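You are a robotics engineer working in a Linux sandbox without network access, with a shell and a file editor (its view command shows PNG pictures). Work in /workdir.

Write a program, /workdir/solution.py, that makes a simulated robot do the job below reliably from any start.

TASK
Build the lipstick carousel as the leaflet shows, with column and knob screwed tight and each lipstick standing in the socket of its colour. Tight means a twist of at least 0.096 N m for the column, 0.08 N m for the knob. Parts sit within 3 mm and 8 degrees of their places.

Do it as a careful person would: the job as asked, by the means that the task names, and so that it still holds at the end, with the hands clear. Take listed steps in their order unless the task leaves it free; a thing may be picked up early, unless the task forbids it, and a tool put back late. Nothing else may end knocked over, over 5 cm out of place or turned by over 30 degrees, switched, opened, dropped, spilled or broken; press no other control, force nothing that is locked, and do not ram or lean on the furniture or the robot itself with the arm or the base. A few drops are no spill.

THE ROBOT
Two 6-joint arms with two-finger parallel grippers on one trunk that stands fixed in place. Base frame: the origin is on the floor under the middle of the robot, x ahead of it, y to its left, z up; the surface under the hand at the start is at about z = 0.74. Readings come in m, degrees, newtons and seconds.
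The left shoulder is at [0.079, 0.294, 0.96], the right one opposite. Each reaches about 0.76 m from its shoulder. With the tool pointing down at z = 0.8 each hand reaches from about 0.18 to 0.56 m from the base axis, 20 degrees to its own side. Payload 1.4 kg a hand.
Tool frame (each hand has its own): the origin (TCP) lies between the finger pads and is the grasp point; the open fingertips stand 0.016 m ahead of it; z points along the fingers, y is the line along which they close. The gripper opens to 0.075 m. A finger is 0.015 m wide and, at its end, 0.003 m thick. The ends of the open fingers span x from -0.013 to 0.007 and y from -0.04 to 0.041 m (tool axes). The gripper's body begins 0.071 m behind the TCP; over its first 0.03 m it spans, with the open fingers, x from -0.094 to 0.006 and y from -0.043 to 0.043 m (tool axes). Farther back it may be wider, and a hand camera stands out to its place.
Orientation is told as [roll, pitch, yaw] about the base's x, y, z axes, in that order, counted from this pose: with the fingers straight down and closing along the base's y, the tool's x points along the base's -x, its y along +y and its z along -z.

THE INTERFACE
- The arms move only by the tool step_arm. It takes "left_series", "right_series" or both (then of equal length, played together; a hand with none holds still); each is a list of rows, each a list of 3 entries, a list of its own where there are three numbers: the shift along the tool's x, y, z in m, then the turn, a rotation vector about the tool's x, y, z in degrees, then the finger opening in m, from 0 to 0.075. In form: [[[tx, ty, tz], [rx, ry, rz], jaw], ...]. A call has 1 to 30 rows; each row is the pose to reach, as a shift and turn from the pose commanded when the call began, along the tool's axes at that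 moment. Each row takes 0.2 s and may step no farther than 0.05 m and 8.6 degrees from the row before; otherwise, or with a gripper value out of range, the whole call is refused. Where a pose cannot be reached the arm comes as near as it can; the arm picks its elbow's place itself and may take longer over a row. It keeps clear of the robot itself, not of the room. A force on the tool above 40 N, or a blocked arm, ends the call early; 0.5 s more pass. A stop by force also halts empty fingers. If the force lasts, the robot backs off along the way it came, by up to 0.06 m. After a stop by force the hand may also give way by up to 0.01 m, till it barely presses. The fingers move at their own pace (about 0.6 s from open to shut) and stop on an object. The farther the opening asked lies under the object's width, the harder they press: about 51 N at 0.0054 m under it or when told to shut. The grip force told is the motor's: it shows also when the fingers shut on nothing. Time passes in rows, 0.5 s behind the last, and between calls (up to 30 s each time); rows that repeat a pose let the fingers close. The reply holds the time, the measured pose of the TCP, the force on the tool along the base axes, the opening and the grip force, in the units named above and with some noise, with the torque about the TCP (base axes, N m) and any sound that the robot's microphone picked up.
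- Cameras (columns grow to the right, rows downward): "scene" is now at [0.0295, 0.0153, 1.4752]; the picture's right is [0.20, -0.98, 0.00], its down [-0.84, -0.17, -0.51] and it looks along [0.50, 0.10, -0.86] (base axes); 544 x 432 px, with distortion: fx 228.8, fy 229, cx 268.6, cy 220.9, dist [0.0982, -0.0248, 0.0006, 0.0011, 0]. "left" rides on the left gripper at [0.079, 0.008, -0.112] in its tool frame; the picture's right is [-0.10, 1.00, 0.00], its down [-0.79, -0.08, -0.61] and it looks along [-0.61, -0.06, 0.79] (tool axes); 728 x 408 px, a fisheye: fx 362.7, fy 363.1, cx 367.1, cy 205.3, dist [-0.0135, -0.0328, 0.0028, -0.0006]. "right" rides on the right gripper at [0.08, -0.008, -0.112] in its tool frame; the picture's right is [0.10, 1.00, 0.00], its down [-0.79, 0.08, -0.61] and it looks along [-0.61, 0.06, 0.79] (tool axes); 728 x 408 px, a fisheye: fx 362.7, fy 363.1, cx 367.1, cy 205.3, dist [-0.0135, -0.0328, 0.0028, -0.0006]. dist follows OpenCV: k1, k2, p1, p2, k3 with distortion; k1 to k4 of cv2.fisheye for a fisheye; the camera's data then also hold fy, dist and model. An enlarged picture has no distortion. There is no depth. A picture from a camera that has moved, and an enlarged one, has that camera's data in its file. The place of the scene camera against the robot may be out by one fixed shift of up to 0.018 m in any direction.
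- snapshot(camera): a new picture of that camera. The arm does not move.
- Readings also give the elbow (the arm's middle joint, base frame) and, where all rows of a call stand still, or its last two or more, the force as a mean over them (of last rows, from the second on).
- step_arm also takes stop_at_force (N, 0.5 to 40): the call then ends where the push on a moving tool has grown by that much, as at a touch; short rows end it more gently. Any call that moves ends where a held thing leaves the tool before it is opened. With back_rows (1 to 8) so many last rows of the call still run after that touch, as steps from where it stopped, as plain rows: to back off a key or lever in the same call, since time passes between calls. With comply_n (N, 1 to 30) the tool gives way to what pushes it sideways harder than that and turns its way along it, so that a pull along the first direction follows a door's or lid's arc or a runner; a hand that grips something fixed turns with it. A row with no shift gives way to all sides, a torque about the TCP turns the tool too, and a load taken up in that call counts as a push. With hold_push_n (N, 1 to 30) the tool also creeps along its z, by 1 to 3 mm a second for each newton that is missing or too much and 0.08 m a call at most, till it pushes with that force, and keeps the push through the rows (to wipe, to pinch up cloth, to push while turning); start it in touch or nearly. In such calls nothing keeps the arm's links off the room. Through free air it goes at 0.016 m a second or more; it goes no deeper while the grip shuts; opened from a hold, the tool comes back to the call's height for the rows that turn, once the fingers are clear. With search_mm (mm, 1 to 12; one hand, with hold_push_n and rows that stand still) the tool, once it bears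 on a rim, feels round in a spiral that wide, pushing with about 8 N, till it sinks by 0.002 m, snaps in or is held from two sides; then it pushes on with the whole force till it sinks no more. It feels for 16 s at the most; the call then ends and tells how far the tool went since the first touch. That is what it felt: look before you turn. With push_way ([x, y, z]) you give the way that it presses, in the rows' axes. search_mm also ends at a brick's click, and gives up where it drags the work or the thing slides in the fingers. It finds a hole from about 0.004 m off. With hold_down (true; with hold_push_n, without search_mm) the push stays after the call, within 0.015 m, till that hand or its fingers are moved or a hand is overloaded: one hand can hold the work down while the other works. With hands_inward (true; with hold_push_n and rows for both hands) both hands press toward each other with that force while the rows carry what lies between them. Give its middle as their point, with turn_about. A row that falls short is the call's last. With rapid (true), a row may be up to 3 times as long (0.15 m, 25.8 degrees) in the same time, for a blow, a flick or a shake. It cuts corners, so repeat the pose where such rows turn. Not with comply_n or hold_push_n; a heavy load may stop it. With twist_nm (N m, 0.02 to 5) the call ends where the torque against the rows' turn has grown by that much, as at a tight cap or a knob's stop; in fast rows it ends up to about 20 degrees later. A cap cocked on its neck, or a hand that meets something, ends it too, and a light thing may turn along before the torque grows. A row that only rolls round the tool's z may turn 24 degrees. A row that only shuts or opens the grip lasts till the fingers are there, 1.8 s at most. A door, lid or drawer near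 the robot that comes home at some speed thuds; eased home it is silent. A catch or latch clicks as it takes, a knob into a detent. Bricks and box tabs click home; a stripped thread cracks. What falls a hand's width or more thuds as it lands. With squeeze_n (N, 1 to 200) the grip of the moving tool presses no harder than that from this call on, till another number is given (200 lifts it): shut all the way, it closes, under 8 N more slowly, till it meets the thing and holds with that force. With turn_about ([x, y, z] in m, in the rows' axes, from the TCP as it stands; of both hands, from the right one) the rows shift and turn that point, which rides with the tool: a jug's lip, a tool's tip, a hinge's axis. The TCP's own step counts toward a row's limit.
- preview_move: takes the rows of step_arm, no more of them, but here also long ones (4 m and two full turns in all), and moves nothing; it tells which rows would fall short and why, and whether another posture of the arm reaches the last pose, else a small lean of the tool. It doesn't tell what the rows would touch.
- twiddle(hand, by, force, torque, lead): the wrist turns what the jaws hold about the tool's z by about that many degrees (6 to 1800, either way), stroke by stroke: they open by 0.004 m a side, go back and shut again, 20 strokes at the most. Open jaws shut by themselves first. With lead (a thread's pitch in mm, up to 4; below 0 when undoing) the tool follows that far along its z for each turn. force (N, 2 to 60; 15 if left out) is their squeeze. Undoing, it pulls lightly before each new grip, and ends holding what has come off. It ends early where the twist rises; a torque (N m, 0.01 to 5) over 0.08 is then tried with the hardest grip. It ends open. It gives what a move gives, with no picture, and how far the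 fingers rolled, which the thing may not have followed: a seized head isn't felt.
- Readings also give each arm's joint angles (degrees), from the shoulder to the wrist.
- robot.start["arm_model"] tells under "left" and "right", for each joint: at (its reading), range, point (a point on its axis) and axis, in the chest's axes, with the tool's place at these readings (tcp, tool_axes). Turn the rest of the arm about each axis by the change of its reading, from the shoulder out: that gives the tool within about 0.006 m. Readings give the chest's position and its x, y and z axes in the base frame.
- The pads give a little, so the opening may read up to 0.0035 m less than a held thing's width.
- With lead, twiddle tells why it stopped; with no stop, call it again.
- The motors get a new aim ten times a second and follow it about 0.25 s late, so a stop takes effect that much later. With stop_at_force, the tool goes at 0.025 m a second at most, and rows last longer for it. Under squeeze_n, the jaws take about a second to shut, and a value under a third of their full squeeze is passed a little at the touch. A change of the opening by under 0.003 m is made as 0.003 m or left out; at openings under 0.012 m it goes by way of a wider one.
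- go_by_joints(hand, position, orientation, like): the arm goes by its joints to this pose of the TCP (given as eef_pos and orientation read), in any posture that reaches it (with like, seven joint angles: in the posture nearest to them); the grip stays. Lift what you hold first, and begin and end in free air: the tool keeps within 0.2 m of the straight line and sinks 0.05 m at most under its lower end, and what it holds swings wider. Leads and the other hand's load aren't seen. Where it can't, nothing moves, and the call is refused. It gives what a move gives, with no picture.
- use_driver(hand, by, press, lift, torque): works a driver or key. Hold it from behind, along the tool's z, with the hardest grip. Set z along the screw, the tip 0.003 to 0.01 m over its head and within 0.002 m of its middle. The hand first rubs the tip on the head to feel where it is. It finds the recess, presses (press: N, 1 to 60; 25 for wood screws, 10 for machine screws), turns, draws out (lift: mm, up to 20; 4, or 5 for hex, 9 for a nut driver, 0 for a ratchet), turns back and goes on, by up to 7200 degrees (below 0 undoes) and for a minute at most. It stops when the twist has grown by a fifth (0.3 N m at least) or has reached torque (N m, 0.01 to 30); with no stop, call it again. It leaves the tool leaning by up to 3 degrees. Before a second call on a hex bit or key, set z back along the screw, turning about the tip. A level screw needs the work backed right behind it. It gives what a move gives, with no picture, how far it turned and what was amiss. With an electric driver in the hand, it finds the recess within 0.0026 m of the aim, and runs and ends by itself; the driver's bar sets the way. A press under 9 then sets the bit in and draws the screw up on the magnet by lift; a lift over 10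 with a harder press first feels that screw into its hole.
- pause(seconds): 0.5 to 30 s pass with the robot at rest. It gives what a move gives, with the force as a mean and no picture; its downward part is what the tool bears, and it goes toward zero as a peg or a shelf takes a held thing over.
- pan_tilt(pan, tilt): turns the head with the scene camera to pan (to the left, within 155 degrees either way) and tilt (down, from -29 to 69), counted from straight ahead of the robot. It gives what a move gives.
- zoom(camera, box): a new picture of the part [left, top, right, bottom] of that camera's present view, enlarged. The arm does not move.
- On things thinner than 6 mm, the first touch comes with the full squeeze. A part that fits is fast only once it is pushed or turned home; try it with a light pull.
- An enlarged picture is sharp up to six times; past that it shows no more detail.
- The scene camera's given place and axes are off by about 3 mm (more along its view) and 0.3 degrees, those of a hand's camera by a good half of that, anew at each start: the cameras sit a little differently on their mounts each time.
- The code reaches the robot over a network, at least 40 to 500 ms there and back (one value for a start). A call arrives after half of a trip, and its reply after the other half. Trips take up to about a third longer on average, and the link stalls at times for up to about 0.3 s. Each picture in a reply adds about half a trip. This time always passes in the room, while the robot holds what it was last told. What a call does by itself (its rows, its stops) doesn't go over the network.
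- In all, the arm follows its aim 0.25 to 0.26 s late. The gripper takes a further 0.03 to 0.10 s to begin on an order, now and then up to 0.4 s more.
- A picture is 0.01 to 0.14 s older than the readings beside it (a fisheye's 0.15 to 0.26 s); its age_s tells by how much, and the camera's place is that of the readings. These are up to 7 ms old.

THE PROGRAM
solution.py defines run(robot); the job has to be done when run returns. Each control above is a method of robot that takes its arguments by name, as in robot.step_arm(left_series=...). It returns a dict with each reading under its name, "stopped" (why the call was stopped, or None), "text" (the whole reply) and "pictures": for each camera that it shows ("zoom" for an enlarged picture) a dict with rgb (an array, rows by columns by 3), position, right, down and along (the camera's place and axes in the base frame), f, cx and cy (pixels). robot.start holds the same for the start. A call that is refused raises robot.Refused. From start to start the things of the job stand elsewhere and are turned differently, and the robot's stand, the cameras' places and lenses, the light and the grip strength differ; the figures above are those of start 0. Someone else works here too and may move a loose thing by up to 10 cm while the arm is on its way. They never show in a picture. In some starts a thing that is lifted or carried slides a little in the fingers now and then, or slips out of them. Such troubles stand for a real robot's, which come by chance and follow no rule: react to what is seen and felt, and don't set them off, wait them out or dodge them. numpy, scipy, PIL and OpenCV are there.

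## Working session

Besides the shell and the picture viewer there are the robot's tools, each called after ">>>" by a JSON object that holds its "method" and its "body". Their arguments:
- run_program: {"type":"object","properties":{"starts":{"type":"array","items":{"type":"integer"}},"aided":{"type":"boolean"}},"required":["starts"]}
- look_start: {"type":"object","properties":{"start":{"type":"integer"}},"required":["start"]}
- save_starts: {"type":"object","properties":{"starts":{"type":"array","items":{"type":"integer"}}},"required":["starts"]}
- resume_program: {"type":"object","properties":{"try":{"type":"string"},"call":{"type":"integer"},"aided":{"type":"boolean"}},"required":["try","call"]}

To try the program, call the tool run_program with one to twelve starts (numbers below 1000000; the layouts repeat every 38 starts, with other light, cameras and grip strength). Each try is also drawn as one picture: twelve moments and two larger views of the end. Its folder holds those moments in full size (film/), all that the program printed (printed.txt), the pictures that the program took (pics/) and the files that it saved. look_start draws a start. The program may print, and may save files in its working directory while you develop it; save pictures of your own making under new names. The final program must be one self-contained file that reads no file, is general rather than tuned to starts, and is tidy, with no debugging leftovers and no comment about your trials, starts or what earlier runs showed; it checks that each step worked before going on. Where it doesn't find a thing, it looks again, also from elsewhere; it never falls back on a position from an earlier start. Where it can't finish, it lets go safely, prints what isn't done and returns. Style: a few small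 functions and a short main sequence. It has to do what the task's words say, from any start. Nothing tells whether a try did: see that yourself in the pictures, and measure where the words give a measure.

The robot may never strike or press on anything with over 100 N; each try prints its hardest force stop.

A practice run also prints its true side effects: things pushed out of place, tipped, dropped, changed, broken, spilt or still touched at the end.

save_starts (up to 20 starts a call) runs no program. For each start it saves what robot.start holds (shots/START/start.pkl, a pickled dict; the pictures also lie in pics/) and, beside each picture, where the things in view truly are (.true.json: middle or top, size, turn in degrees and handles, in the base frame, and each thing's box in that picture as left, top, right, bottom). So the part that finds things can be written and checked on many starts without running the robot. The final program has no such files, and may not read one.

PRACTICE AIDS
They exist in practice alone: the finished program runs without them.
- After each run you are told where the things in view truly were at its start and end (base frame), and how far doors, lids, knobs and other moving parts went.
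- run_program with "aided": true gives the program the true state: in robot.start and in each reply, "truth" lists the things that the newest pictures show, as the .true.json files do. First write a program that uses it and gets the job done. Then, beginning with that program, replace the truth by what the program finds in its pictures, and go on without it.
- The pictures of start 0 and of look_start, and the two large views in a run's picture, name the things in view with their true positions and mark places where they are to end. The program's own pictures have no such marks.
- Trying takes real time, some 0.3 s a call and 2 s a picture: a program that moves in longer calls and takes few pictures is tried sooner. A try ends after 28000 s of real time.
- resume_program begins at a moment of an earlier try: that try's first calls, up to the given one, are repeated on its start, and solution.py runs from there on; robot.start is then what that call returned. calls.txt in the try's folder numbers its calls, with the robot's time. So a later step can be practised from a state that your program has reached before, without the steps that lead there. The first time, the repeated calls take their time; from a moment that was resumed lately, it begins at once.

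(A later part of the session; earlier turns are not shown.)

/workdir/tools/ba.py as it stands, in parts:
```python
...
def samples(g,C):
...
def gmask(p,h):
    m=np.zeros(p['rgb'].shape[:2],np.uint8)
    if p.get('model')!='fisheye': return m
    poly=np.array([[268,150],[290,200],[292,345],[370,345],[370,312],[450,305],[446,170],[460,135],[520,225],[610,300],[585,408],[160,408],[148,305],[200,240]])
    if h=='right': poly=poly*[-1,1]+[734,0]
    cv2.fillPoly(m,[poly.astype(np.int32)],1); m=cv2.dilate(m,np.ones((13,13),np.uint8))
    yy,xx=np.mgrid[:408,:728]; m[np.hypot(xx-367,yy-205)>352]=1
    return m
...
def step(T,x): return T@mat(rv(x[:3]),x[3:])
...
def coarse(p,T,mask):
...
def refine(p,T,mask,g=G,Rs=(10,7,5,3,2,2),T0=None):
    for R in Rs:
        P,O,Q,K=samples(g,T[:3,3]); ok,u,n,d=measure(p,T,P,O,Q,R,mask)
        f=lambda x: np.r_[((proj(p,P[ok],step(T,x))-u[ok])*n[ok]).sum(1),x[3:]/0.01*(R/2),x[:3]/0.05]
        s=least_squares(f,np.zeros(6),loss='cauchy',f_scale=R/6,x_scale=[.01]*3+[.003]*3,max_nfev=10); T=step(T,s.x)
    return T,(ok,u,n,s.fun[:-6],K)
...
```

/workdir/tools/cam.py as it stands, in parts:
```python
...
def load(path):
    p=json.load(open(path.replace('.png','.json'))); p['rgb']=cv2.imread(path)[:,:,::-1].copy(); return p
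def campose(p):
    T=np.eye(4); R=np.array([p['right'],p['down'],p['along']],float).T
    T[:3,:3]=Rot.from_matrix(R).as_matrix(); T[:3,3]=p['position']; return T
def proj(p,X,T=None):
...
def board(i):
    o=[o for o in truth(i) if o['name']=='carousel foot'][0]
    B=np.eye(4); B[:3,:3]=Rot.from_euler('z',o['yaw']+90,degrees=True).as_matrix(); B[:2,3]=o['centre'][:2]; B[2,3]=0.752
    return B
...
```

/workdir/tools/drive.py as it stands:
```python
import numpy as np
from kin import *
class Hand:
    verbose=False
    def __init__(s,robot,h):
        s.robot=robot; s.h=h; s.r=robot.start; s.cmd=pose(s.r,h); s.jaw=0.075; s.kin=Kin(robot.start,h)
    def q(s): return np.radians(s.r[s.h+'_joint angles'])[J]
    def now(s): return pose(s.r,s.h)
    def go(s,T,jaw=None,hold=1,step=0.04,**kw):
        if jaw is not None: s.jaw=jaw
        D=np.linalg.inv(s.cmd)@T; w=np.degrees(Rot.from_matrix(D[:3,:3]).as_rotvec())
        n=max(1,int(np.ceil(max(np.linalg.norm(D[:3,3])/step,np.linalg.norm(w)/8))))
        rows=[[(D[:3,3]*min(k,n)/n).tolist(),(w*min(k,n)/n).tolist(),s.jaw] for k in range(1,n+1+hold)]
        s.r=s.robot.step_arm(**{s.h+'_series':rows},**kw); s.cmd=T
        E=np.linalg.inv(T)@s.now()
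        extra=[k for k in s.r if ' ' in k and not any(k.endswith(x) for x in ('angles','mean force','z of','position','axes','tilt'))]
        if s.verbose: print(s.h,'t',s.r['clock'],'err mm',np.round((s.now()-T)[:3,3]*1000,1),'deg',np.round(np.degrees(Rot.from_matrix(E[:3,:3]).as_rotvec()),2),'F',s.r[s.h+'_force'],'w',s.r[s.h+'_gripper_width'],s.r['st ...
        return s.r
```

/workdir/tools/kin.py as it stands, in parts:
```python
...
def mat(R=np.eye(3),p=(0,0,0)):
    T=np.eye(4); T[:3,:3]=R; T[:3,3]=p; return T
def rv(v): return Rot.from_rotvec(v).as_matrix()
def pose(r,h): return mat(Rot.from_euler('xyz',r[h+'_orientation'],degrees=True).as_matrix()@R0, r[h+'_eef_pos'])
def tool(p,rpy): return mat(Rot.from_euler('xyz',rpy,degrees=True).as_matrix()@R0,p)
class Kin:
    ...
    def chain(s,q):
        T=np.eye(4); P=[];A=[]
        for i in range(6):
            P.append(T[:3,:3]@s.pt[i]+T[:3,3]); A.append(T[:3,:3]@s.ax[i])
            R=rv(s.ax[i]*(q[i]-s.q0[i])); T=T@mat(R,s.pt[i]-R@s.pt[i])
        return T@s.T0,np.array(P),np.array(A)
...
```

View /workdir/view/a.png

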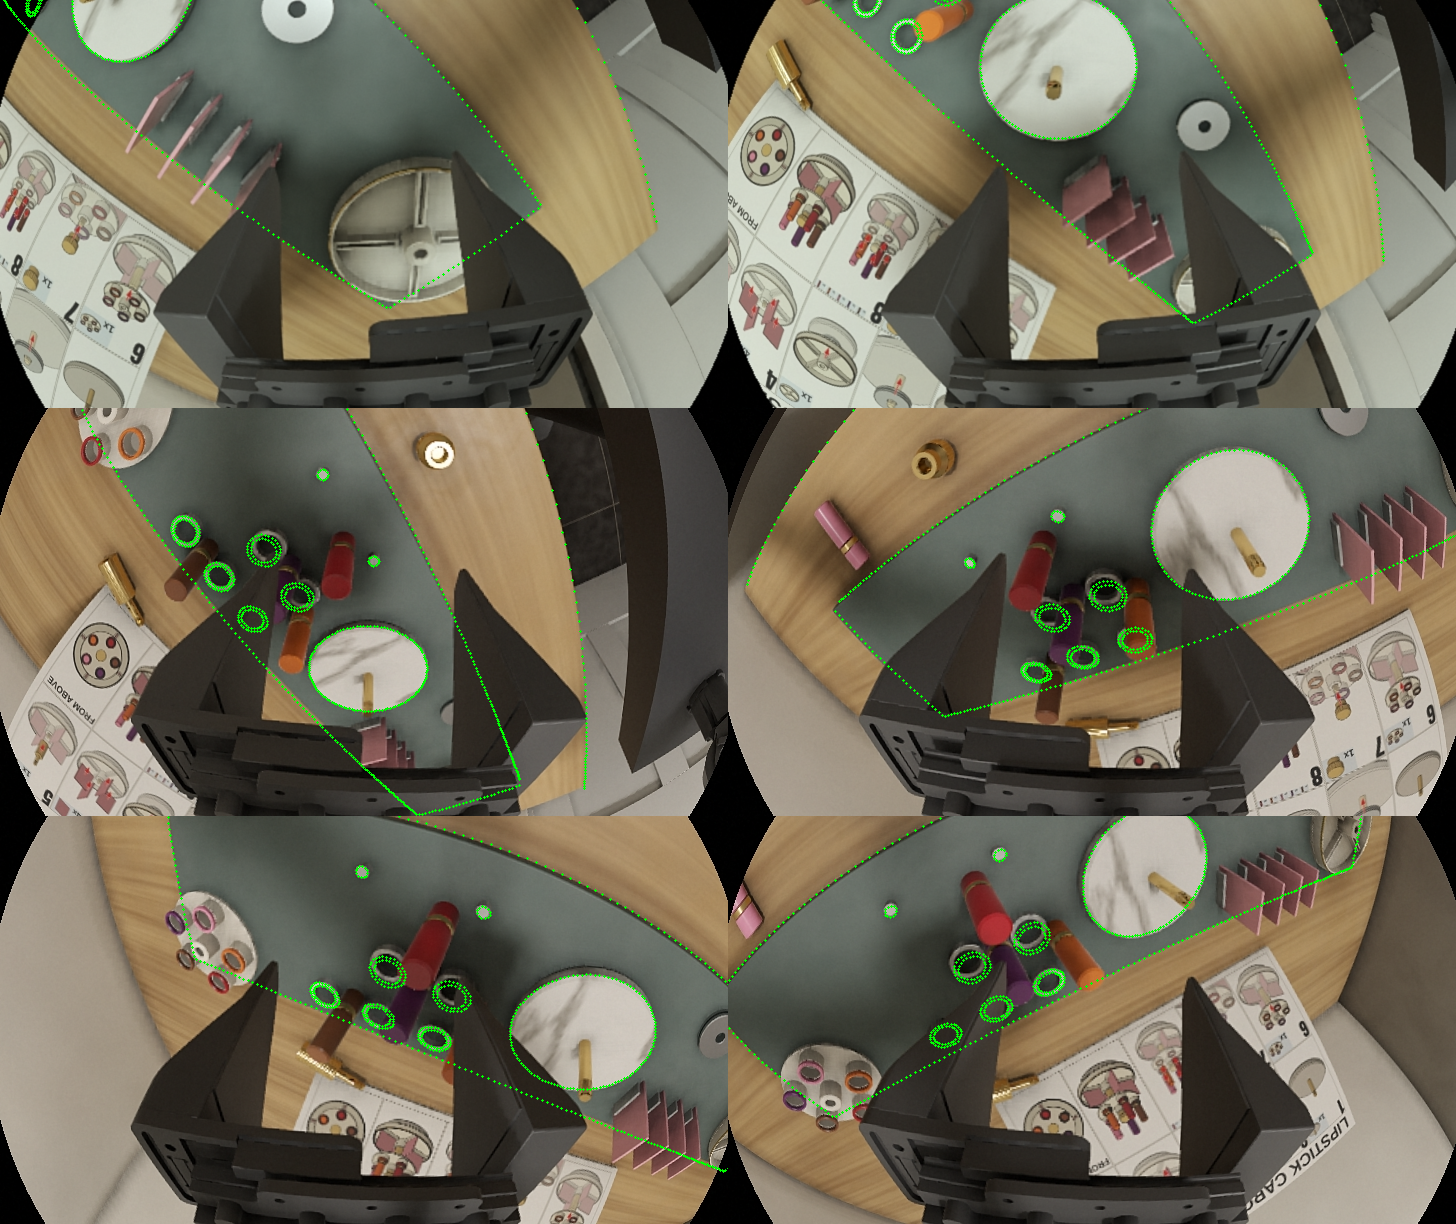

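```bash
cd /workdir; cat > /tmp/t2.py <<'EOF'
import sys; sys.path.insert(0,'/workdir/tools')
from ba import *
import scipy.sparse as sp
runs=(('005_start16',16),('005_start10',10),('006_start16',16))
LL={r:pickle.load(open(f'/workdir/runs/{r}/log2.pkl','rb')) for r,_ in runs}
E=[e for r in LL for e in LL[r]['log']]
g=dict(G); g['rx2']=0.010
free=['fz','rx1','rx2','ry1','rdy','ro','ri','rz','px','py1','py2','pr','pz','tx','bz','fr']
for it in range(5):
    H=np.zeros((len(free),)*2); b=np.zeros(len(free)); tot=0; byk={}
    for e in E:
        p=e['pic']; m=gmask(p,e['h'])
        if it==1:
            T=refine(p,coarse(p,e['T0'],m),m,g)
            T2=refine(p,e['T'],m,g,(5,3,2,2))
            e['T']=max((T,T2),key=lambda t:(abs(t[1][3])<0.4).sum())[0]
        T,(ok,u,n,res,K)=refine(p,e['T'],m,g,(4,3,2) if it<3 else (2,2)); e['T']=T
        e['n']=int((abs(res)<0.5).sum()); e['med']=np.median(abs(res))
        f=lambda g,T:((proj(p,samples(g,e['T'][:3,3])[0][ok],T)-u[ok])*n[ok]).sum(1)
        r=f(g,T); w=1/(1+(r/0.35)**2)
        A=np.array([(f(g,step(T,np.eye(6)[i]*1e-5))-r)/1e-5 for i in range(6)]).T
        Hp=(A.T*w)@A; e['H']=Hp
        if e['n']<150 or e['med']>0.45: continue
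        B=np.array([(f({**g,k:g[k]+1e-5},T)-r)/1e-5 for k in free]).T
        S=np.linalg.solve(Hp,(A.T*w)@B); Bs=B-A@S
        H+=(Bs.T*w)@Bs; b+=(Bs.T*w)@r; tot+=1
        for k in set(K): byk.setdefault(k,[]).extend(r[K[ok]==k])
    d=-np.linalg.solve(H+np.eye(len(free))*1e5,b)
    for k,v in zip(free,d): g[k]+=v*1.3
    print(it,tot,{k:round(float(g[k])*1000,2) for k in free}); print({str(k):(len(v),round(float(np.median(v)),2),round(float(np.median(np.abs(v))),2)) for k,v in byk.items()})
for r in LL: pickle.dump(LL[r],open(f'/workdir/runs/{r}/log3.pkl','wb'))
pickle.dump(g,open('/tmp/g.pkl','wb'))
print([(e['n'],round(float(e['med']),2)) for e in E])
EOF
time python3 /tmp/t2.py
```

```text
0 92 {'fz': 10.3, 'rx1': 66.03, 'rx2': 9.22, 'ry1': -108.17, 'rdy': -52.02, 'ro': 14.77, 'ri': 10.83, 'rz': 6.93, 'px': -62.11, 'py1': -108.22, 'py2': -190.15, 'pr': 4.27, 'pz': 7.27, 'tx': -229.27, 'bz': -1.87, 'fr': 60.15}
{'bend': (1171, -0.07, 0.21), 'foot': (5528, -0.1, 0.31), 'peg': (1082, -0.1, 0.48), 'ro': (5371, -0.34, 0.52), 'bfar': (5534, 0.03, 0.15), 'ri': (4403, -0.15, 0.41), 'table': (1403, 0.03, 0.1), 'bnear': (3443, 0.03, 0.15)}
1 104 {'fz': 10.62, 'rx1': 66.05, 'rx2': 8.49, 'ry1': -108.27, 'rdy': -52.05, 'ro': 14.93, 'ri': 10.76, 'rz': 6.06, 'px': -62.28, 'py1': -108.27, 'py2': -190.18, 'pr': 4.37, 'pz': 6.7, 'tx': -228.8, 'bz': -2.65, 'fr': 60.24}
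{'bend': (1344, -0.06, 0.18), 'foot': (7031, -0.1, 0.28), 'peg': (1256, -0.13, 0.45), 'ro': (7063, -0.18, 0.42), 'bfar': (6304, 0.02, 0.15), 'ri': (5778, -0.09, 0.38), 'table': (1484, 0.03, 0.1), 'bnear': (3763, 0.06, 0.17)}
2 101 {'fz': 10.55, 'rx1': 66.03, 'rx2': 8.03, 'ry1': -108.27, 'rdy': -52.06, 'ro': 15.01, 'ri': 10.74, 'rz': 5.18, 'px': -62.35, 'py1': -108.24, 'py2': -190.13, 'pr': 4.45, 'pz': 6.08, 'tx': -228.36, 'bz': -3.54, 'fr': 60.24}
{'bend': (1278, -0.08, 0.16), 'foot': (7923, -0.08, 0.21), 'peg': (1307, -0.11, 0.36), 'ro': (7825, -0.1, 0.31), 'bfar': (6376, 0.03, 0.15), 'ri': (6254, -0.04, 0.27), 'table': (1458, 0.04, 0.11), 'bnear': (3496, 0.09, 0.17)}
3 104 {'fz': 10.45, 'rx1': 66.06, 'rx2': 7.94, 'ry1': -108.28, 'rdy': -52.07, 'ro': 15.05, 'ri': 10.73, 'rz': 4.74, 'px': -62.33, 'py1': -108.25, 'py2': -190.17, 'pr': 4.49, 'pz': 5.71, 'tx': -228.16, 'bz': -3.96, 'fr': 60.24}
{'bend': (1329, -0.1, 0.19), 'foot': (8429, -0.03, 0.15), 'peg': (1385, -0.07, 0.28), 'ro': (8280, -0.06, 0.19), 'bfar': (6786, 0.03, 0.14), 'ri': (6616, -0.03, 0.2), 'table': (1513, 0.04, 0.12), 'bnear': (3628, 0.07, 0.16)}
4 104 {'fz': 10.32, 'rx1': 66.07, 'rx2': 7.92, 'ry1': -108.28, 'rdy': -52.07, 'ro': 15.07, 'ri': 10.73, 'rz': 4.46, 'px': -62.3, 'py1': -108.24, 'py2': -190.16, 'pr': 4.51, 'pz': 5.43, 'tx': -228.03, 'bz': -4.22, 'fr': 60.22}
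{'bend': (1362, -0.1, 0.18), 'foot': (8421, -0.02, 0.13), 'peg': (1390, -0.02, 0.27), 'ro': (8268, -0.04, 0.17), 'bfar': (6876, 0.02, 0.13), 'ri': (6692, -0.03, 0.19), 'table': (1483, 0.03, 0.12), 'bnear': (3748, 0.06, 0.16)}
[(122, 0.13), (114, 0.26), (331, 0.12), (270, 0.18), (258, 0.12), (53, 0.1), (59, 0.11), (54, 0.12), (52, 0.09), (57, 0.12), (456, 0.12), (204, 0.12), (290, 0.16), (187, 0.12), (224, 0.11), (409, 0.16), (395, 0.15), (411, 0.15), (400, 0.16), (411, 0.14), (120, 0.11), (118, 0.26), (381, 0.18), (162, 0.12), (360, 0.13), (307, 0.16), (317, 0.16), (337, 0.18), (305, 0.17), (329, 0.18), (460, 0.12), (416, 0.19), (233, 0.14), (54, 0.43), (259, 0.17), (405, 0.2), (159, 0.5), (350, 0.14), (311, 0.13), (120, 0.6), (145, 0.46), (124, 0.56), (133, 0.5), (135, 0.56), (340, 0.15), (332, 0.15), (82, 0.69), (98, 0.67), (318, 0.18), (287, 0.22), (115, 0.5), (124, 0.48), (106, 0.54), (105, 0.54), (294, 0.22), (376, 0.18), (305, 0.21), (157, 0.48), (336, 0.21), (384, 0.17), (360, 0.18), (380, 0.18), (177, 0.41), (377, 0.15), (152, 0.52), (356, 0.14), (306, 0.17), (120, 0.46), (140, 0.11), (275, 0.12), (340, 0.1), (292, 0.16), (268, 0.12), (65, 0.09), (69, 0.09), (65, 0.09), (68, 0.1), (67, 0.09), (457, 0.13), (225, 0.08), (304, 0.1), (184, 0.11), (250, 0.09), (141, 0.28), (417, 0.11), (135, 0.24), (139, 0.21), (411, 0.1), (366, 0.13), (159, 0.14), (396, 0.14), (300, 0.15), (383, 0.13), (308, 0.11), (303, 0.11), (309, 0.1), (300, 0.11), (305, 0.1), (319, 0.14), (320, 0.22), (359, 0.11), (365, 0.13), (117, 0.34), (144, 0.3), (323, 0.17), (420, 0.16), (382, 0.14), (121, 0.28), (116, 0.35), (112, 0.38), (119, 0.36), (125, 0.33), (353, 0.16), (324, 0.14), (341, 0.15), (219, 0.14), (250, 0.17), (295, 0.16), (312, 0.18), (301, 0.18), (293, 0.16), (295, 0.15), (149, 0.23), (125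, 0.3), (400, 0.16), (404, 0.15), (327, 0.14), (283, 0.18), (289, 0.19), (279, 0.19), (277, 0.18), (278, 0.18), (129, 0.25), (192, 0.24), (396, 0.17), (285, 0.13), (11, 0.84), (45, 0.29), (52, 0.23), (60, 0.48), (58, 0.38), (359, 0.28), (285, 0.38), (308, 0.13), (305, 0.26), (295, 0.13), (333, 0.19), (316, 0.22), (156, 0.51), (163, 0.47), (151, 0.3), (334, 0.14), (303, 0.34), (151, 0.44), (197, 0.39)]
real	1m5.327s
user	1m2.742s
sys	0m2.711s
```

```bash
cd /workdir; python3 -c "import matplotlib; print(matplotlib.__version__)"; cat > /tmp/t3.py <<'EOF'
import sys; sys.path.insert(0,'/workdir/tools')
from ba import *
np.set_printoptions(linewidth=200,suppress=True,precision=2)
for run,st in (('005_start16',16),('005_start10',10)):
    L=pickle.load(open(f'/workdir/runs/{run}/log3.pkl','rb')); B=board(st)
    for h in ('left','right'):
        K=Kin(L['start'],h); print(run,h)
        M=[np.linalg.inv(pose(e['r'],h))@campose(e['pic']) for e in L['log'] if e['h']==h]
        M=mat(Rot.from_matrix([m[:3,:3] for m in M]).mean().as_matrix(),np.mean([m[:3,3] for m in M],0))
        if st==16: print(np.round(M[:3],4).tolist())
        qp=None
        for e in L['log']:
            if e['h']!=h: continue
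            q=K.ik(campose(e['pic'])@np.linalg.inv(M),np.radians(e['r'][h+'_joint angles'])[J])[0]
            dq=np.zeros(6) if qp is None else q-qp; qp=q
            if e['n']<240 or e['med']>0.23: continue
            T=mat(p=[0,0,0.0017])@B@e['T']@np.linalg.inv(M); qt,err=K.ik(T,q)
            if st==16 or h=='left': print(np.degrees(q).round(0),np.degrees(qt-q),np.sign(np.round(np.degrees(dq),1)).astype(int))
EOF
python3 /tmp/t3.py
```

```text
005_start16 left
[[-0.097, -0.7874, -0.6087, 0.0795], [0.9953, -0.0776, -0.0583, 0.0082], [-0.0013, -0.6115, 0.7913, -0.1127]]
[ 7. 42. 65. 73. 90. 41.] [-0.56 -4.03  5.87 -5.04 -2.43 -1.66] [-1  1 -1 -1  1  1]
[ 14.  20. 103.  46.  82.  -9.] [-0.71 -3.48  4.1  -3.91 -2.17 -1.51] [ 1 -1  1 -1 -1 -1]
[14. 41. 62. 76. 90. 72.] [-0.3  -3.64  5.16 -4.52 -2.28 -1.28] [ 0  1 -1  1  1  1]
[22. 39. 62. 78. 90. 55.] [ 0.01 -4.04  5.77 -4.92 -2.16 -1.01] [ 1  1 -1  1 -1  1]
[  3.  36.  70.  75.  90. -26.] [-1.08 -3.58  4.68 -4.22 -2.44 -1.89] [ 1  1 -1  1  1  1]
[ 22.  17.  95.  64. 121.  23.] [ 0.11 -3.34  3.51 -3.09 -2.44 -0.68] [ 1 -1  1 -1  1 -1]
[ 21.  17.  95.  65. 121.  22.] [ 0.21 -3.38  3.57 -3.16 -2.46 -0.73] [-1 -1  1  1  0 -1]
[ 22.  17.  94.  65. 121.  23.] [-0.02 -3.38  3.52 -3.11 -2.48 -0.76] [ 1  1 -1  1  0  1]
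[ 22.  16.  96.  64. 121.  23.] [ 0.02 -3.34  3.49 -3.   -2.43 -0.64] [ 1 -1  1 -1  0  1]
[ 22.  17.  95.  64. 121.  23.] [ 0.27 -3.43  3.52 -3.05 -2.42 -0.64] [-1  1 -1  0  0 -1]
[ 5. 28. 80. 72. 90. -3.] [-0.83 -3.4   3.78 -3.47 -2.24 -1.65] [-1  1 -1  1 -1 -1]
[24. 54. 41. 84. 90. 14.] [-0.09 -5.78  9.83 -7.04 -2.18 -0.99] [ 1  1 -1  1  1 -1]
[11. 30. 91. 52. 71. -7.] [-0.76 -3.32  4.18 -3.81 -2.08 -1.63] [-1 -1  1 -1 -1 -1]
[11. 30. 90. 52. 71. -8.] [-0.65 -3.33  4.17 -3.81 -2.11 -1.67] [-1  1 -1  1  0 -1]
[12. 30. 90. 52. 71. -8.] [-0.88 -3.35  4.21 -3.85 -2.12 -1.69] [ 1  0 -1  0  0  1]
[12. 29. 92. 51. 71. -7.] [-0.87 -3.39  4.37 -4.03 -2.14 -1.74] [ 0 -1  1 -1  0  0]
[12. 29. 91. 52. 71. -7.] [-0.92 -3.4   4.26 -3.92 -2.11 -1.7 ] [ 1  1 -1  1  0  1]
[ 7. 24. 79. 77. 90. 40.] [-0.5  -3.73  4.29 -3.91 -2.37 -1.53] [-1 -1 -1  1  1  1]
[  4.   8. 119.  39.  73.  34.] [-0.97 -3.22  2.84 -2.57 -2.44 -2.  ] [-1 -1  1 -1 -1 -1]
005_start16 right
[[0.0975, -0.7878, -0.6081, 0.0794], [0.9952, 0.0763, 0.0607, -0.0074], [-0.0014, -0.6111, 0.7915, -0.1123]]
[ 38.  52.  50.  78.  90. -21.] [ -1.14   8.13 -14.12   9.87   2.14  -3.02] [0 0 0 0 0 0]
[ 53.  55.  40.  81. 105.  80.] [ -1.26   6.18 -10.18   7.48   1.86  -3.27] [ 1  1 -1  1  1  1]
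[ 42.  32.  70.  76. 108.  54.] [-0.88  4.52 -6.14  7.04  1.98 -2.66] [ 1 -1 -1  1  1  1]
[33. 40. 66. 74. 90. 83.] [-0.51  5.28 -8.18  8.47  2.07 -2.49] [-1  1 -1 -1 -1  1]
[35. 42. 56. 81. 90. 79.] [-0.52  5.75 -9.14  6.59  2.07 -2.54] [-1 -1  1  1 -1  1]
[32. 49. 56. 62. 97. 56.] [-0.42  5.85 -9.63  9.54  1.78 -2.59] [-1  1 -1 -1  1 -1]
[39. 56. 42. 79. 90. 87.] [ -1.     8.21 -14.69   9.32   1.98  -2.75] [ 1  1 -1  1  1  1]
[34. 32. 85. 35. 78. 56.] [-0.77  4.12 -5.53  7.68  1.66 -3.1 ] [-1 -1  1 -1 -1 -1]
[39. 45. 59. 75. 90. 56.] [-1.11  5.71 -9.22  9.22  2.07 -2.84] [ 1  1 -1  1  1 -1]
[37. 28. 84. 46. 73. 79.] [-0.9   4.04 -5.2   7.53  1.64 -3.33] [-1 -1  1 -1 -1  1]
[39. 45. 64. 70. 90. 62.] [-1.11  5.26 -8.51  8.87  2.04 -2.87] [ 1  1 -1  1  1 -1]
[39. 48. 54. 78. 90. 23.] [ -0.89   6.19 -10.26   9.68   2.15  -2.83] [-1  1 -1  1  1 -1]
[31. 58. 39. 77. 86. 37.] [ -0.71   7.64 -13.44  11.05   2.12  -2.63] [-1  1 -1 -1 -1  1]
[32. 60. 35. 76. 86. 37.] [ -0.86   7.74 -13.69  11.36   2.06  -2.68] [ 1  1 -1 -1  0  1]
[32. 58. 38. 77. 86. 37.] [ -0.55   8.15 -14.4   11.08   2.09  -2.66] [-1 -1  1  1  0 -1]
[32. 58. 39. 77. 86. 37.] [ -0.57   7.89 -14.02  11.07   2.17  -2.59] [-1  1 -1 -1  0 -1]
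[26. 47. 54. 65. 84. 48.] [ -0.48   6.15 -10.08   9.86   1.99  -2.45] [-1 -1  1 -1 -1  1]
[36. 38. 70. 72. 90. 63.] [-0.9   4.87 -7.35  8.12  2.03 -2.79] [ 1 -1  1  1  1  1]
005_start10 left
[ 22.  19.  89.  74.  85. -25.] [ 6.85  6.77 -9.33  4.59  0.92  5.3 ] [ 1 -1 -1  1 -1 -1]
[ 8. 30. 83. 66. 90. 42.] [ 0.26  2.26 -3.56  4.33  1.02 -1.56] [-1  1 -1 -1  1  1]
[ 17.  10. 116.  43.  83.  -7.] [-0.62  1.57 -1.51  2.76  1.19 -2.18] [ 1 -1  1 -1 -1 -1]
[16. 29. 82. 69. 90. 73.] [ 0.27  2.39 -3.64  4.42  1.01 -1.54] [-1  1 -1  1  1  1]
[25. 28. 81. 71. 90. 59.] [ 0.01  1.83 -2.65  3.77  1.32 -1.69] [ 1  1 -1  1 -1  1]
[  3.  25.  85.  69.  90. -26.] [-0.2   2.47 -3.68  3.97  0.97 -1.7 ] [ 1  1 -1  1  1  1]
[-2. 27. 92. 61. 90. 34.] [ 0.2   1.93 -2.86  3.85  0.95 -1.41] [-1 -1  1 -1 -1 -1]
[ 25.   7. 106.  65. 121.  26.] [ 0.02  1.32 -1.49  2.6   1.07 -1.83] [-1 -1  1 -1  0 -1]
[ 25.   8. 106.  65. 121.  27.] [-0.06  1.29 -1.48  2.55  1.08 -1.82] [-1  1 -1  1  0 -1]
[ 20.  37.  67.  76.  90. -37.] [-0.31  3.08 -5.03  4.8   1.08 -2.03] [-1  1 -1  1 -1 -1]
[ 27.  39.  58.  82.  90. -25.] [-0.44  3.19 -5.25  4.94  1.23 -2.08] [ 1  1 -1  1 -1 -1]
[ 35.  18. 103.  45.  99.  46.] [-0.49  1.48 -1.64  3.28  1.06 -2.03] [ 1 -1  1 -1  1  1]
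[ 6. 17. 96. 67. 90. -2.] [-0.14  1.73 -2.45  3.32  1.22 -1.66] [-1 -1 -1  1 -1 -1]
[  7.  38.  60.  84.  81. -24.] [-0.3   3.46 -5.69  3.89  1.31 -1.74] [ 1  1 -1  1 -1 -1]
[  6.  39.  60.  84.  81. -24.] [ 0.02  3.42 -5.67  3.74  1.24 -1.73] [-1  1 -1  1  0 -1]
[  7.  38.  61.  84.  81. -24.] [-0.32  3.75 -6.07  3.97  1.28 -1.78] [ 1 -1  1 -1  0  1]
[  7.  37.  63.  83.  81. -24.] [-0.09  3.49 -5.6   4.81  1.29 -1.72] [-1 -1  1 -1  0 -1]
[  7.  38.  61.  84.  81. -24.] [-0.3   3.51 -5.71  4.12  1.29 -1.78] [ 1  1 -1  1  0  1]
[ 24.  48.  55.  76.  90. -27.] [-0.43  3.96 -6.78  5.92  1.02 -2.07] [ 1  1 -1 -1  1 -1]
[ -6.  11. 103.  65.  67. -15.] [-0.05  1.81 -2.    2.92  1.21 -1.64] [-1 -1  1 -1 -1  1]
[11. 26. 84. 70. 90. 51.] [ 0.06  2.13 -3.19  4.06  1.05 -1.52] [ 1  1 -1  1  1  1]
[ 16.  21.  94.  51.  79. -14.] [-0.54  2.1  -2.76  3.9   1.12 -2.04] [ 1 -1  1 -1 -1 -1]
005_start10 rightTraceback (most recent call last):
  File "<string>", line 1, in <module>
    import matplotlib; print(matplotlib.__version__)
    ^^^^^^^^^^^^^^^^^
ModuleNotFoundError: No module named 'matplotlib'
```

```bash
cd /workdir; cat > /tmp/t4.py <<'EOF'
import sys; sys.path.insert(0,'/workdir/tools')
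from ba import *
np.set_printoptions(linewidth=220,suppress=True,precision=1)
for run,st in (('005_start16',16),('005_start10',10)):
    L=pickle.load(open(f'/workdir/runs/{run}/log3.pkl','rb')); B=board(st)
    for h in ('left','right'):
        K=Kin(L['start'],h); print(run,h,' q | rot arm frame | rot tool frame | tcp err arm frame | W6 err | W5 err')
        M=[np.linalg.inv(pose(e['r'],h))@campose(e['pic']) for e in L['log'] if e['h']==h]
        M=mat(Rot.from_matrix([m[:3,:3] for m in M]).mean().as_matrix(),np.mean([m[:3,3] for m in M],0))
        k=0
        for e in L['log']:
            if e['h']!=h: continue
            Tr=campose(e['pic'])@np.linalg.inv(M); q=np.radians(e['r'][h+'_joint angles'])[J]
            if e['n']<270 or e['med']>0.23: continue
            T=mat(p=[0,0,0.0017])@B@e['T']@np.linalg.inv(M)
            F,P,A=K.chain(q); Ra=np.c_[np.cross(A[1],[0,0,1]),A[1],[0,0,1]]
            w=np.degrees(Rot.from_matrix(T[:3,:3]@Tr[:3,:3].T).as_rotvec())
            k+=1
            if k<15: print(np.degrees(q).round(0).astype(int),Ra.T@w,Tr[:3,:3].T@w,Ra.T@(T-Tr)[:3,3]*1000,Ra.T@((T-Tr)@[-0.044,0,-0.1667,1])[:3]*1000)
EOF
python3 /tmp/t4.py
```

```text
005_start16 left  q | rot arm frame | rot tool frame | tcp err arm frame | W6 err | W5 err
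[ 7 42 64 73 90 41] [-2.4 -3.2 -1.2] [ 3.9 -0.9  1.2] [-1.9 -2.   3.7] [-10.7   4.3   4. ]
[ 14  20 103  45  82 -10] [-1.8 -3.5 -1.2] [ 1.4 -3.7  1.3] [-1.9 -0.8  3.6] [-12.1   4.4   3.3]
[22 39 62 78 90 55] [-2.1 -3.2 -1.1] [ 3.8 -0.1  1.1] [-1.9 -5.8  4. ] [-10.5  -0.    3.7]
[  2  36  69  75  90 -26] [-2.4 -3.2 -0.9] [ 0.7 -3.9  0.9] [-0.3  1.5  1.9] [-9.9  7.8  4.5]
[ 22  17  94  64 121  23] [-2.4 -2.6 -0.9] [ 3.3 -1.5 -0.7] [-3.  -6.7 -0.3] [-11.2  -0.6   3.7]
[ 21  17  95  65 121  22] [-2.4 -2.6 -1.1] [ 3.3 -1.6 -0.6] [-3.  -7.3 -0.5] [-11.4  -1.2   3.6]
[ 22  17  94  65 121  23] [-2.4 -2.6 -0.9] [ 3.3 -1.4 -0.7] [-3.2 -6.  -0.2] [-11.3   0.1   3.9]
[ 22  16  96  64 121  23] [-2.4 -2.5 -0.8] [ 3.2 -1.4 -0.8] [-3.5 -6.2 -0.5] [-11.3  -0.1   3.6]
[ 22  17  95  64 121  23] [-2.4 -2.6 -1. ] [ 3.3 -1.6 -0.6] [-3.1 -7.6  0. ] [-11.5  -1.6   4.1]
[ 5 28 80 72 90 -3] [-2.2 -3.1 -0.9] [ 2.  -3.2  0.9] [-1.1 -0.1  3.2] [-10.2   5.6   5.4]
[24 54 41 84 90 14] [-2.2 -3.  -1. ] [ 2.8 -2.4  1. ] [-2.3 -4.8  1.7] [-10.9   0.8   3.2]
[11 30 91 52 71 -7] [-1.8 -3.5 -1.1] [ 1.5 -3.3  1.9] [-1.8  0.4  4.7] [-10.9   5.3   4.2]
[11 30 90 52 71 -8] [-1.8 -3.5 -1.2] [ 1.5 -3.3  2.1] [-1.8 -0.4  4.8] [-10.8   4.5   4.3]
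[12 30 90 52 71 -8] [-1.8 -3.6 -1. ] [ 1.5 -3.4  1.9] [-1.6  1.2  4.8] [-10.9   6.1   4.3]
005_start16 right  q | rot arm frame | rot tool frame | tcp err arm frame | W6 err | W5 err
[ 53  54  40  80 105  80] [-1.9  6.1  1.8] [ 5.6 -0.8 -3.5] [-13.2 -16.8  -6.8] [  5.1 -10.9  -7.1]
[ 42  32  70  76 108  54] [-1.9  6.3  1.7] [ 5.5  1.7 -3.6] [ -8.  -12.9  -0.4] [ 9.9 -6.5 -4.5]
[33 40 66 74 90 83] [-1.9  5.6  2.1] [ 5.8 -1.2 -2.1] [ -6.9 -10.1  -3.2] [11.  -4.  -3.3]
[35 42 56 82 90 79] [-2.   5.4  2.1] [ 5.7 -0.9 -2.1] [ -7.4 -10.4  -3.7] [ 9.9 -4.1 -3.7]
[32 49 55 62 97 56] [-2.2  6.1  1.8] [ 5.8  1.8 -3. ] [ -9.7 -10.   -7.1] [ 9.  -3.7 -5.9]
[39 56 42 79 90 87] [-2.   5.6  1.7] [ 5.7 -1.5 -1.8] [-10.2 -14.5  -6.1] [ 7.4 -8.7 -4.9]
[34 32 85 36 78 56] [-2.7  5.7  1.3] [ 6.   1.9 -1.1] [ -7.1 -12.3 -15.1] [ 9.6 -6.  -7.9]
[39 45 59 75 90 56] [-1.9  5.8  1.8] [ 5.8  1.7 -1.8] [ -7.9 -15.6  -1.6] [ 9.9 -9.1 -3.8]
[37 28 84 46 73 79] [-2.6  5.5  1.6] [ 6.2 -0.6 -0.8] [ -7.2 -12.  -14.6] [ 9.  -6.7 -7. ]
[39 46 64 70 90 62] [-1.9  5.7  1.8] [ 5.9  1.1 -1.9] [ -7.7 -15.4  -1.8] [ 9.9 -9.1 -3.5]
[40 48 54 78 90 23] [-2.   5.7  2. ] [ 4.   4.4 -2. ] [ -7.4 -14.8   0.2] [ 9.4 -7.5 -4.1]
[32 58 39 77 86 37] [-2.2  5.4  1.8] [ 4.9  3.2 -1.7] [-11.5 -13.6  -5.3] [ 5.1 -6.3 -6.4]
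[32 60 35 76 86 37] [-2.3  5.3  1.6] [ 4.9  3.1 -1.6] [-12.8 -14.9  -6.9] [ 3.7 -7.7 -7. ]
[32 58 38 77 86 37] [-2.2  5.4  2. ] [ 4.9  3.2 -1.9] [-11.5 -12.2  -5.6] [ 5.4 -4.9 -6.6]
005_start10 left  q | rot arm frame | rot tool frame | tcp err arm frame | W6 err | W5 err
[ 22  19  89  74  85 -26] [ 1.3  2.4 -1.6] [-0.1  2.8  1.4] [ 17.4 -40.5   1.6] [ 24.1 -45.6  -0.5]
[ 8 30 83 66 90 42] [ 1.   3.  -1.8] [-2.8  1.6  1.8] [-3.8  2.2  1.8] [ 5.9 -1.8  0.3]
[ 17  10 116  43  83  -7] [ 1.5  2.6 -1.3] [-0.9  2.9  1.3] [-4.6  8.4 -2. ] [ 3.4  3.4 -2.3]
[25 28 81 71 90 59] [ 1.3  3.  -1.7] [-3.2  0.5  1.7] [-5.8  4.5  0.3] [ 3.9 -0.1 -0.4]
[  3  25  86  70  90 -26] [ 0.9  2.8 -1.5] [0.4 2.9 1.5] [-0.2  5.2  2.7] [7.2 1.4 0.4]
[ 25   7 106  65 121  26] [ 1.1  3.4 -1.6] [-1.9  1.4  3.1] [-4.   3.8  3.5] [ 3.  -0.1 -0.1]
[ 25   8 106  65 121  27] [ 1.1  3.3 -1.5] [-1.9  1.3  3. ] [-4.   4.2  3.5] [ 3.   0.3 -0.1]
[ 20  37  68  76  90 -37] [ 1.   2.9 -1.7] [0.9 2.9 1.8] [-0.1  6.5  2.3] [ 7.3  2.4 -0.1]
[ 27  39  58  82  90 -25] [ 1.2  2.9 -1.7] [0.2 3.1 1.7] [-1.6  8.   2.1] [ 6.2  3.4 -0.5]
[ 35  18 103  45  98  46] [ 1.5  3.5 -1.2] [-3.1  1.4  2. ] [-7.7  7.3 -3. ] [ 2.7  3.1 -2.4]
[ 6 17 96 67 90 -2] [ 1.2  2.6 -1.6] [-1.1  2.6  1.6] [-2.7  5.5  3. ] [4.7 0.8 0.8]
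[  7  38  61  84  81 -24] [ 1.2  2.6 -1.5] [-0.   3.1  1. ] [-0.2  7.   2. ] [ 7.5  2.3 -0.3]
[  6  39  60  84  81 -24] [ 1.1  2.6 -1.8] [0.1 3.1 1.4] [-0.3  4.7  2. ] [ 7.2 -0.2 -0.2]
[  7  38  61  84  81 -24] [ 1.1  2.8 -1.5] [0.1 3.2 1. ] [0.2 7.1 1.7] [ 8.3  2.5 -0.8]
005_start10 right  q | rot arm frame | rot tool frame | tcp err arm frame | W6 err | W5 err
[ 46  39  69  72  90 -10] [-1.3  1.9 -0.3] [0.9 2.1 0.3] [-0.4 -6.6 -1.5] [ 5.  -3.1 -3.2]
[ 47  58  32  85 102   3] [-1.1  2.  -0.5] [ 1.2  2.  -0. ] [-1.7 -7.  -2.4] [ 4.5 -4.2 -4.1]
[36 26 80 73 90 53] [-1.5  1.7 -0.2] [ 2.3 -0.2  0.2] [-1.3 -6.3 -2.9] [ 3.5 -1.9 -2.9]
[46 55 46 79 90 80] [-1.6  2.  -0.3] [ 2.3 -1.2  0.3] [-3.1 -9.1 -4.5] [ 2.6 -4.5 -3.8]
[ 43  31  77  60 106  72] [-1.4  1.9 -0.3] [ 2.2 -0.8 -0.5] [-2.8 -6.  -3.9] [ 2.9 -1.8 -3.4]
[52 56 44 80 90 26] [-1.5  1.9 -0.3] [2.2 1.  0.2] [-1.7 -8.  -3.5] [ 3.6 -3.7 -4.4]
[ 50  52  54  81 111  48] [-1.3  1.5 -0.1] [ 2.   0.1 -0.3] [-0.2 -9.1 -1.4] [ 4.2 -5.6 -3.5]
[ 50  54  52  82 111  48] [-1.4  1.5 -0.2] [ 2.   0.  -0.2] [-0.5 -8.9 -1.5] [ 3.9 -5.2 -3.7]
[ 50  53  53  82 111  48] [-1.3  1.5  0.1] [ 2.   0.  -0.5] [-0.3 -7.2 -1.5] [ 4.  -3.5 -3.6]
[ 50  52  55  81 111  48] [-1.3  1.6 -0.2] [ 2.1  0.1 -0.2] [-0.4 -9.1 -1.8] [ 4.2 -5.5 -4. ]
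[ 50  53  53  82 111  48] [-1.3  1.5  0.1] [ 1.9  0.  -0.5] [-0.1 -7.3 -1.5] [ 4.1 -3.6 -3.5]
[42 46 61 73 90 60] [-1.5  1.8 -0.4] [ 2.3 -0.4  0.4] [-1.8 -8.4 -3.5] [ 3.2 -4.2 -3.3]
[ 30  11 105  38  73  33] [-1.2  2.  -0.8] [2.2 0.8 0.8] [ 0.1 -5.9 -6.2] [ 4.6 -2.2 -3.6]
[43 43 65 72 90 91] [-1.5  2.  -0.4] [ 1.9 -1.5  0.4] [-2.6 -8.7 -3.9] [ 2.8 -4.3 -2.9]
```

```bash
cd /workdir
cat > solution.py <<'EOF'
import sys; sys.path.insert(0,'/workdir/tools')
import numpy as np, pickle
from drive import *
import cam
def run(robot):
    L=Hand(robot,'left'); log=[]
    sc=robot.start['pictures']['scene']
    L.go(tool([0.4,0.3,1.05],[0,-45,0]))
    P=np.array([0.52,0.25,1.12])
    d=P-np.array(sc['position']); d/=np.linalg.norm(d)
    z=np.cross(d,[0,1,0]); z*=np.sign(z[0])/np.linalg.norm(z)
    base=mat(np.c_[d,np.cross(z,d),z],P)
    for roll,jaw in ((0,0.075),(0,0.02),(90,0.02),(90,0.075)):
        L.go(base@mat(rv([0,0,np.radians(roll)])),jaw,hold=5)
        T=L.now()
        for c,s in (([0,0,-0.1],0.17),([-0.015,0,-0.03],0.07)):
            X=(T@np.r_[c,1])[:3]; u=cam.proj(sc,X); s=s*sc['f']/np.linalg.norm(X-sc['position'])
            zz=robot.zoom(camera='scene',box=[int(v) for v in (max(0,u[0]-s*1.25),max(0,u[1]-s),min(543,u[0]+s*1.25),min(431,u[1]+s))])['pictures']['zoom']
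            log.append(dict(T=T,zoom=zz,jaw=jaw))
    L.go(tool([0.4,0.3,1.0],[0,-30,0]))
    L.go(tool([0.40,0.2,0.9],[0,0,0]))
    hl=[]
    for jaw in (0.075,0.05,0.024,0.003):
        L.go(L.cmd,jaw,hold=6); hl.append(dict(w=L.r['left_gripper_width'],T=L.now(),pic=robot.snapshot(camera='left')['pictures']['left'],zoom=robot.zoom(camera='left',box=[255,90,485,320])['pictures']['zoom']))
    pickle.dump(dict(log=log,hl=hl),open('log.pkl','wb'))
    f=open('log.txt','w')
    goal=tool([0.42,0.17,0.87],[0,0,20]); L.go(goal)
    for k in range(5):
        print('wait',np.round((L.now()-goal)[:3,3]*1000,1),file=f); L.r=robot.pause(seconds=1)
    for dz in (0,0,0,0,-0.005,-0.005,-0.005,-0.005):
        goal=mat(p=[0,0,dz])@goal
        L.go(mat(p=(goal-L.now())[:3,3])@L.cmd,hold=0); print('corr',dz,np.round((L.now()-goal)[:3,3]*1000,1),np.round((L.cmd-goal)[:3,3]*1000,1),L.r['clock'],file=f)
    for ax in (0,1,2):
        for s in (1,1,1,1,-1,-1,-1,-1,-1):
            L.go(mat(p=np.eye(3)[ax]*s*0.0007)@L.cmd,hold=0); print('step',ax,s,np.round((L.now()-goal)[:3,3]*1000,1),np.round((L.cmd-goal)[:3,3]*1000,1),L.r['left_force'],file=f)
    f.close()
EOF
```

```text
(no output)
```

>>> {"method": "run_program", "body": {"starts": [11]}}

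```text
start 11: the program ran to its end; ended at 82 s after 68 calls; force stops 0; side effects: none; picture: runs/007_start11/film.png
truly, at the start (base frame, m): bearing ring middle [0.468, 0.208, 0.756], turned -90.0 degrees; lower tier middle [0.509, 0.423, 0.767], turned -37.0 degrees; divider middle [0.578, 0.268, 0.782], turned 0.0 degrees; divider middle [0.578, 0.238, 0.782], turned 0.0 degrees; divider middle [0.578, 0.208, 0.782], turned 0.0 degrees; divider middle [0.578, 0.178, 0.782], turned 0.0 degrees; upper tier middle [0.574, -0.257, 0.764], turned 91.0 degrees; lipstick middle [0.377, -0.107, 0.75], turned -90.0 degrees; lipstick middle [0.498, -0.102, 0.788], turned -139.0 degrees; lipstick middle [0.388, -0.177, 0.75], turned 90.0 degrees; lipstick middle [0.488, -0.04, 0.788], turned -126.0 degrees; lipstick middle [0.575, -0.098, 0.788], turned 16.0 degrees; column middle [0.629, 0.17, 0.764], turned -134.0 degrees; knob middle [0.629, 0.087, 0.766], turned 27.0 degrees; bathroom door middle [0.05, 0.769, 0.999], turned to 0.0 degrees (shut 0.0, open 100.0); carousel foot middle [0.53, 0.09, 0.785], turned -90.0 degrees
truly, at the end (base frame, m): bearing ring middle [0.468, 0.208, 0.756], turned -90.0 degrees; lower tier middle [0.509, 0.423, 0.767], turned -37.0 degrees; divider middle [0.578, 0.268, 0.782], turned 0.0 degrees; divider middle [0.578, 0.238, 0.782], turned 0.0 degrees; divider middle [0.578, 0.208, 0.782], turned 0.0 degrees; divider middle [0.578, 0.178, 0.782], turned 0.0 degrees; upper tier middle [0.574, -0.257, 0.764], turned 91.0 degrees; lipstick middle [0.377, -0.107, 0.75], turned -90.0 degrees; lipstick middle [0.498, -0.102, 0.788], turned -139.0 degrees; lipstick middle [0.388, -0.177, 0.75],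 turned 90.0 degrees; lipstick middle [0.488, -0.04, 0.788], turned -126.0 degrees; lipstick middle [0.575, -0.098, 0.788], turned 16.0 degrees; column middle [0.629, 0.17, 0.764], turned -134.0 degrees; knob middle [0.629, 0.087, 0.766], turned 27.0 degrees; carousel foot middle [0.53, 0.09, 0.785], turned -90.0 degrees; carousel board middle [0.53, 0.09, 0.752], turned -90.0 degrees
truly, parts that move: bathroom door turns from 0 (shut) to 100 (open) degrees: 0 at the start, 0 to 0 on the way, 0 at the end
```

```bash
cd /workdir; d=$(ls -d runs/* | tail -1); echo $d; cat $d/log.txt; cat > /tmp/t5.py <<EOF
import sys; sys.path.insert(0,'/workdir/tools')
from ba import *
L=pickle.load(open('$d/log.pkl','rb')); ims=[]
for k,e in enumerate(L['log']):
    if k not in (0,3,4,5): continue
    res=0.0005 if k%2==0 else 0.0002; n=700
    a,b=np.meshgrid((np.arange(n)-n/2)*res,(np.arange(n)-n/2)*res); z=a+(-0.12 if k%2==0 else -0.04)
    X=np.stack([0*a-0.005,b,z],-1) if k<4 else np.stack([b-0.02,0*a,z],-1)
    uv=proj(e['zoom'],X@e['T'][:3,:3].T+e['T'][:3,3]).astype(np.float32); im=cv2.remap(e['zoom']['rgb'],uv[...,0],uv[...,1],cv2.INTER_CUBIC)
    im=(255*(im/255.)**0.6).astype(np.uint8); st=0.05 if k%2==0 else 0.01
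    for zz in np.arange(-0.3,0.05,st):
        for bb in np.arange(-0.2,0.2,st):
            c=(int((zz-z[0,0])/res),int((bb+(0.02 if k>=4 else 0)-b[0,0])/res)); cv2.circle(im,c,4 if abs(zz)+abs(bb)<1e-6 else 1,(0,255,0),-1)
    ims.append(im)
cv2.imwrite('view/a.png',np.vstack([np.hstack(ims[:2]),np.hstack(ims[2:])])[:,:,::-1])
EOF
python3 /tmp/t5.py
```

```text
runs/007_start11
wait [-1.8  0.3  0.9]
wait [-1.4  0.1  0.7]
wait [-1.4  0.1  0.7]
wait [-1.4  0.1  0.6]
wait [-1.5  0.1  0.6]
corr 0 [0.4 0.1 0.1] [ 1.5 -0.1 -0.5] 48.1
corr 0 [0.5 0.1 0.2] [ 1.1 -0.2 -0.6] 49.1
corr 0 [0.5 0.1 0.2] [ 0.6 -0.3 -0.8] 50.1
corr 0 [-0.2 -0.4 -0.7] [ 0.1 -0.4 -1. ] 51.1
corr -0.005 [ 0.4 -0.2  0.9] [ 0.3  0.  -0.3] 52.1
corr -0.005 [0.2 0.2 0.2] [-0.1  0.2 -1.2] 53.1
corr -0.005 [0.  0.3 0.5] [-0.3  0.  -1.4] 54.0
corr -0.005 [ 0.6 -0.3 -1.2] [-0.3 -0.3 -1.9] 55.0
step 0 1 [ 0.5 -0.3 -1.1] [ 0.4 -0.3 -1.9] [-0.2, -1.0, 0.2]
step 0 1 [ 0.6 -0.4 -1.8] [ 1.1 -0.3 -1.9] [-2.8, 1.4, 0.3]
step 0 1 [ 1.7 -0.1 -1.5] [ 1.8 -0.3 -1.9] [-2.2, -0.5, 0.0]
step 0 1 [ 1.8 -0.1 -1.5] [ 2.5 -0.3 -1.9] [-2.0, 0.2, -0.1]
step 0 -1 [ 1.7 -0.1 -1.3] [ 1.8 -0.3 -1.9] [-0.4, 0.0, -1.2]
step 0 -1 [ 0.7  0.4 -1.8] [ 1.1 -0.3 -1.9] [3.6, -1.1, -0.4]
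step 0 -1 [-0.3 -0.1 -1.5] [ 0.4 -0.3 -1.9] [2.7, -1.6, 0.9]
step 0 -1 [-0.4 -0.1 -1.6] [-0.3 -0.3 -1.9] [1.8, -0.9, -0.5]
step 0 -1 [-1.8 -0.4 -2.3] [-1.  -0.3 -1.9] [2.4, -0.2, 0.4]
step 1 1 [-1.8 -0.4 -2.3] [-1.   0.4 -1.9] [1.7, -0.3, 0.5]
step 1 1 [-2.   0.7 -2.5] [-1.   1.1 -1.9] [2.8, -0.7, -1.1]
step 1 1 [-2.   1.2 -2.4] [-1.   1.8 -1.9] [5.2, -2.3, -1.5]
step 1 1 [-2.   2.  -2.5] [-1.   2.5 -1.9] [2.4, -0.5, -0.7]
step 1 -1 [-2.   2.  -2.5] [-1.   1.8 -1.9] [2.9, -1.1, -0.3]
step 1 -1 [-1.4  1.6 -2.2] [-1.   1.1 -1.9] [-0.2, 0.2, -0.3]
step 1 -1 [-0.8  0.7 -1.6] [-1.   0.4 -1.9] [-1.2, 0.9, -0.1]
step 1 -1 [-0.2  0.  -1.3] [-1.  -0.3 -1.9] [3.2, -1.2, 1.1]
step 1 -1 [-0.7 -0.4 -1.5] [-1.  -1.  -1.9] [2.2, -0.7, -0.2]
step 2 1 [-0.7 -0.5 -1.5] [-1.  -1.  -1.2] [1.0, -1.1, 1.0]
step 2 1 [-0.7 -0.3 -1.1] [-1.  -1.  -0.5] [-0.8, 0.1, -0.7]
step 2 1 [-1.1 -0.7 -0.9] [-1.  -1.   0.2] [5.4, -1.4, -1.5]
step 2 1 [-1.  -0.4 -0.9] [-1.  -1.   0.9] [-0.4, 0.6, -0.8]
step 2 -1 [-1.  -0.4 -0.9] [-1.  -1.   0.2] [0.5, -0.7, -0.1]
step 2 -1 [-0.9 -0.4 -0.8] [-1.  -1.  -0.5] [-0.8, 0.5, -0.6]
step 2 -1 [ 0.2 -0.7 -0.3] [-1.  -1.  -1.2] [2.4, -0.9, -0.3]
step 2 -1 [-1.4 -0.6 -1.9] [-1.  -1.  -1.9] [1.0, -0.4, 0.5]
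step 2 -1 [-1.  -0.8 -1.8] [-1.  -1.  -2.6] [-1.2, 0.5, -0.2]
```

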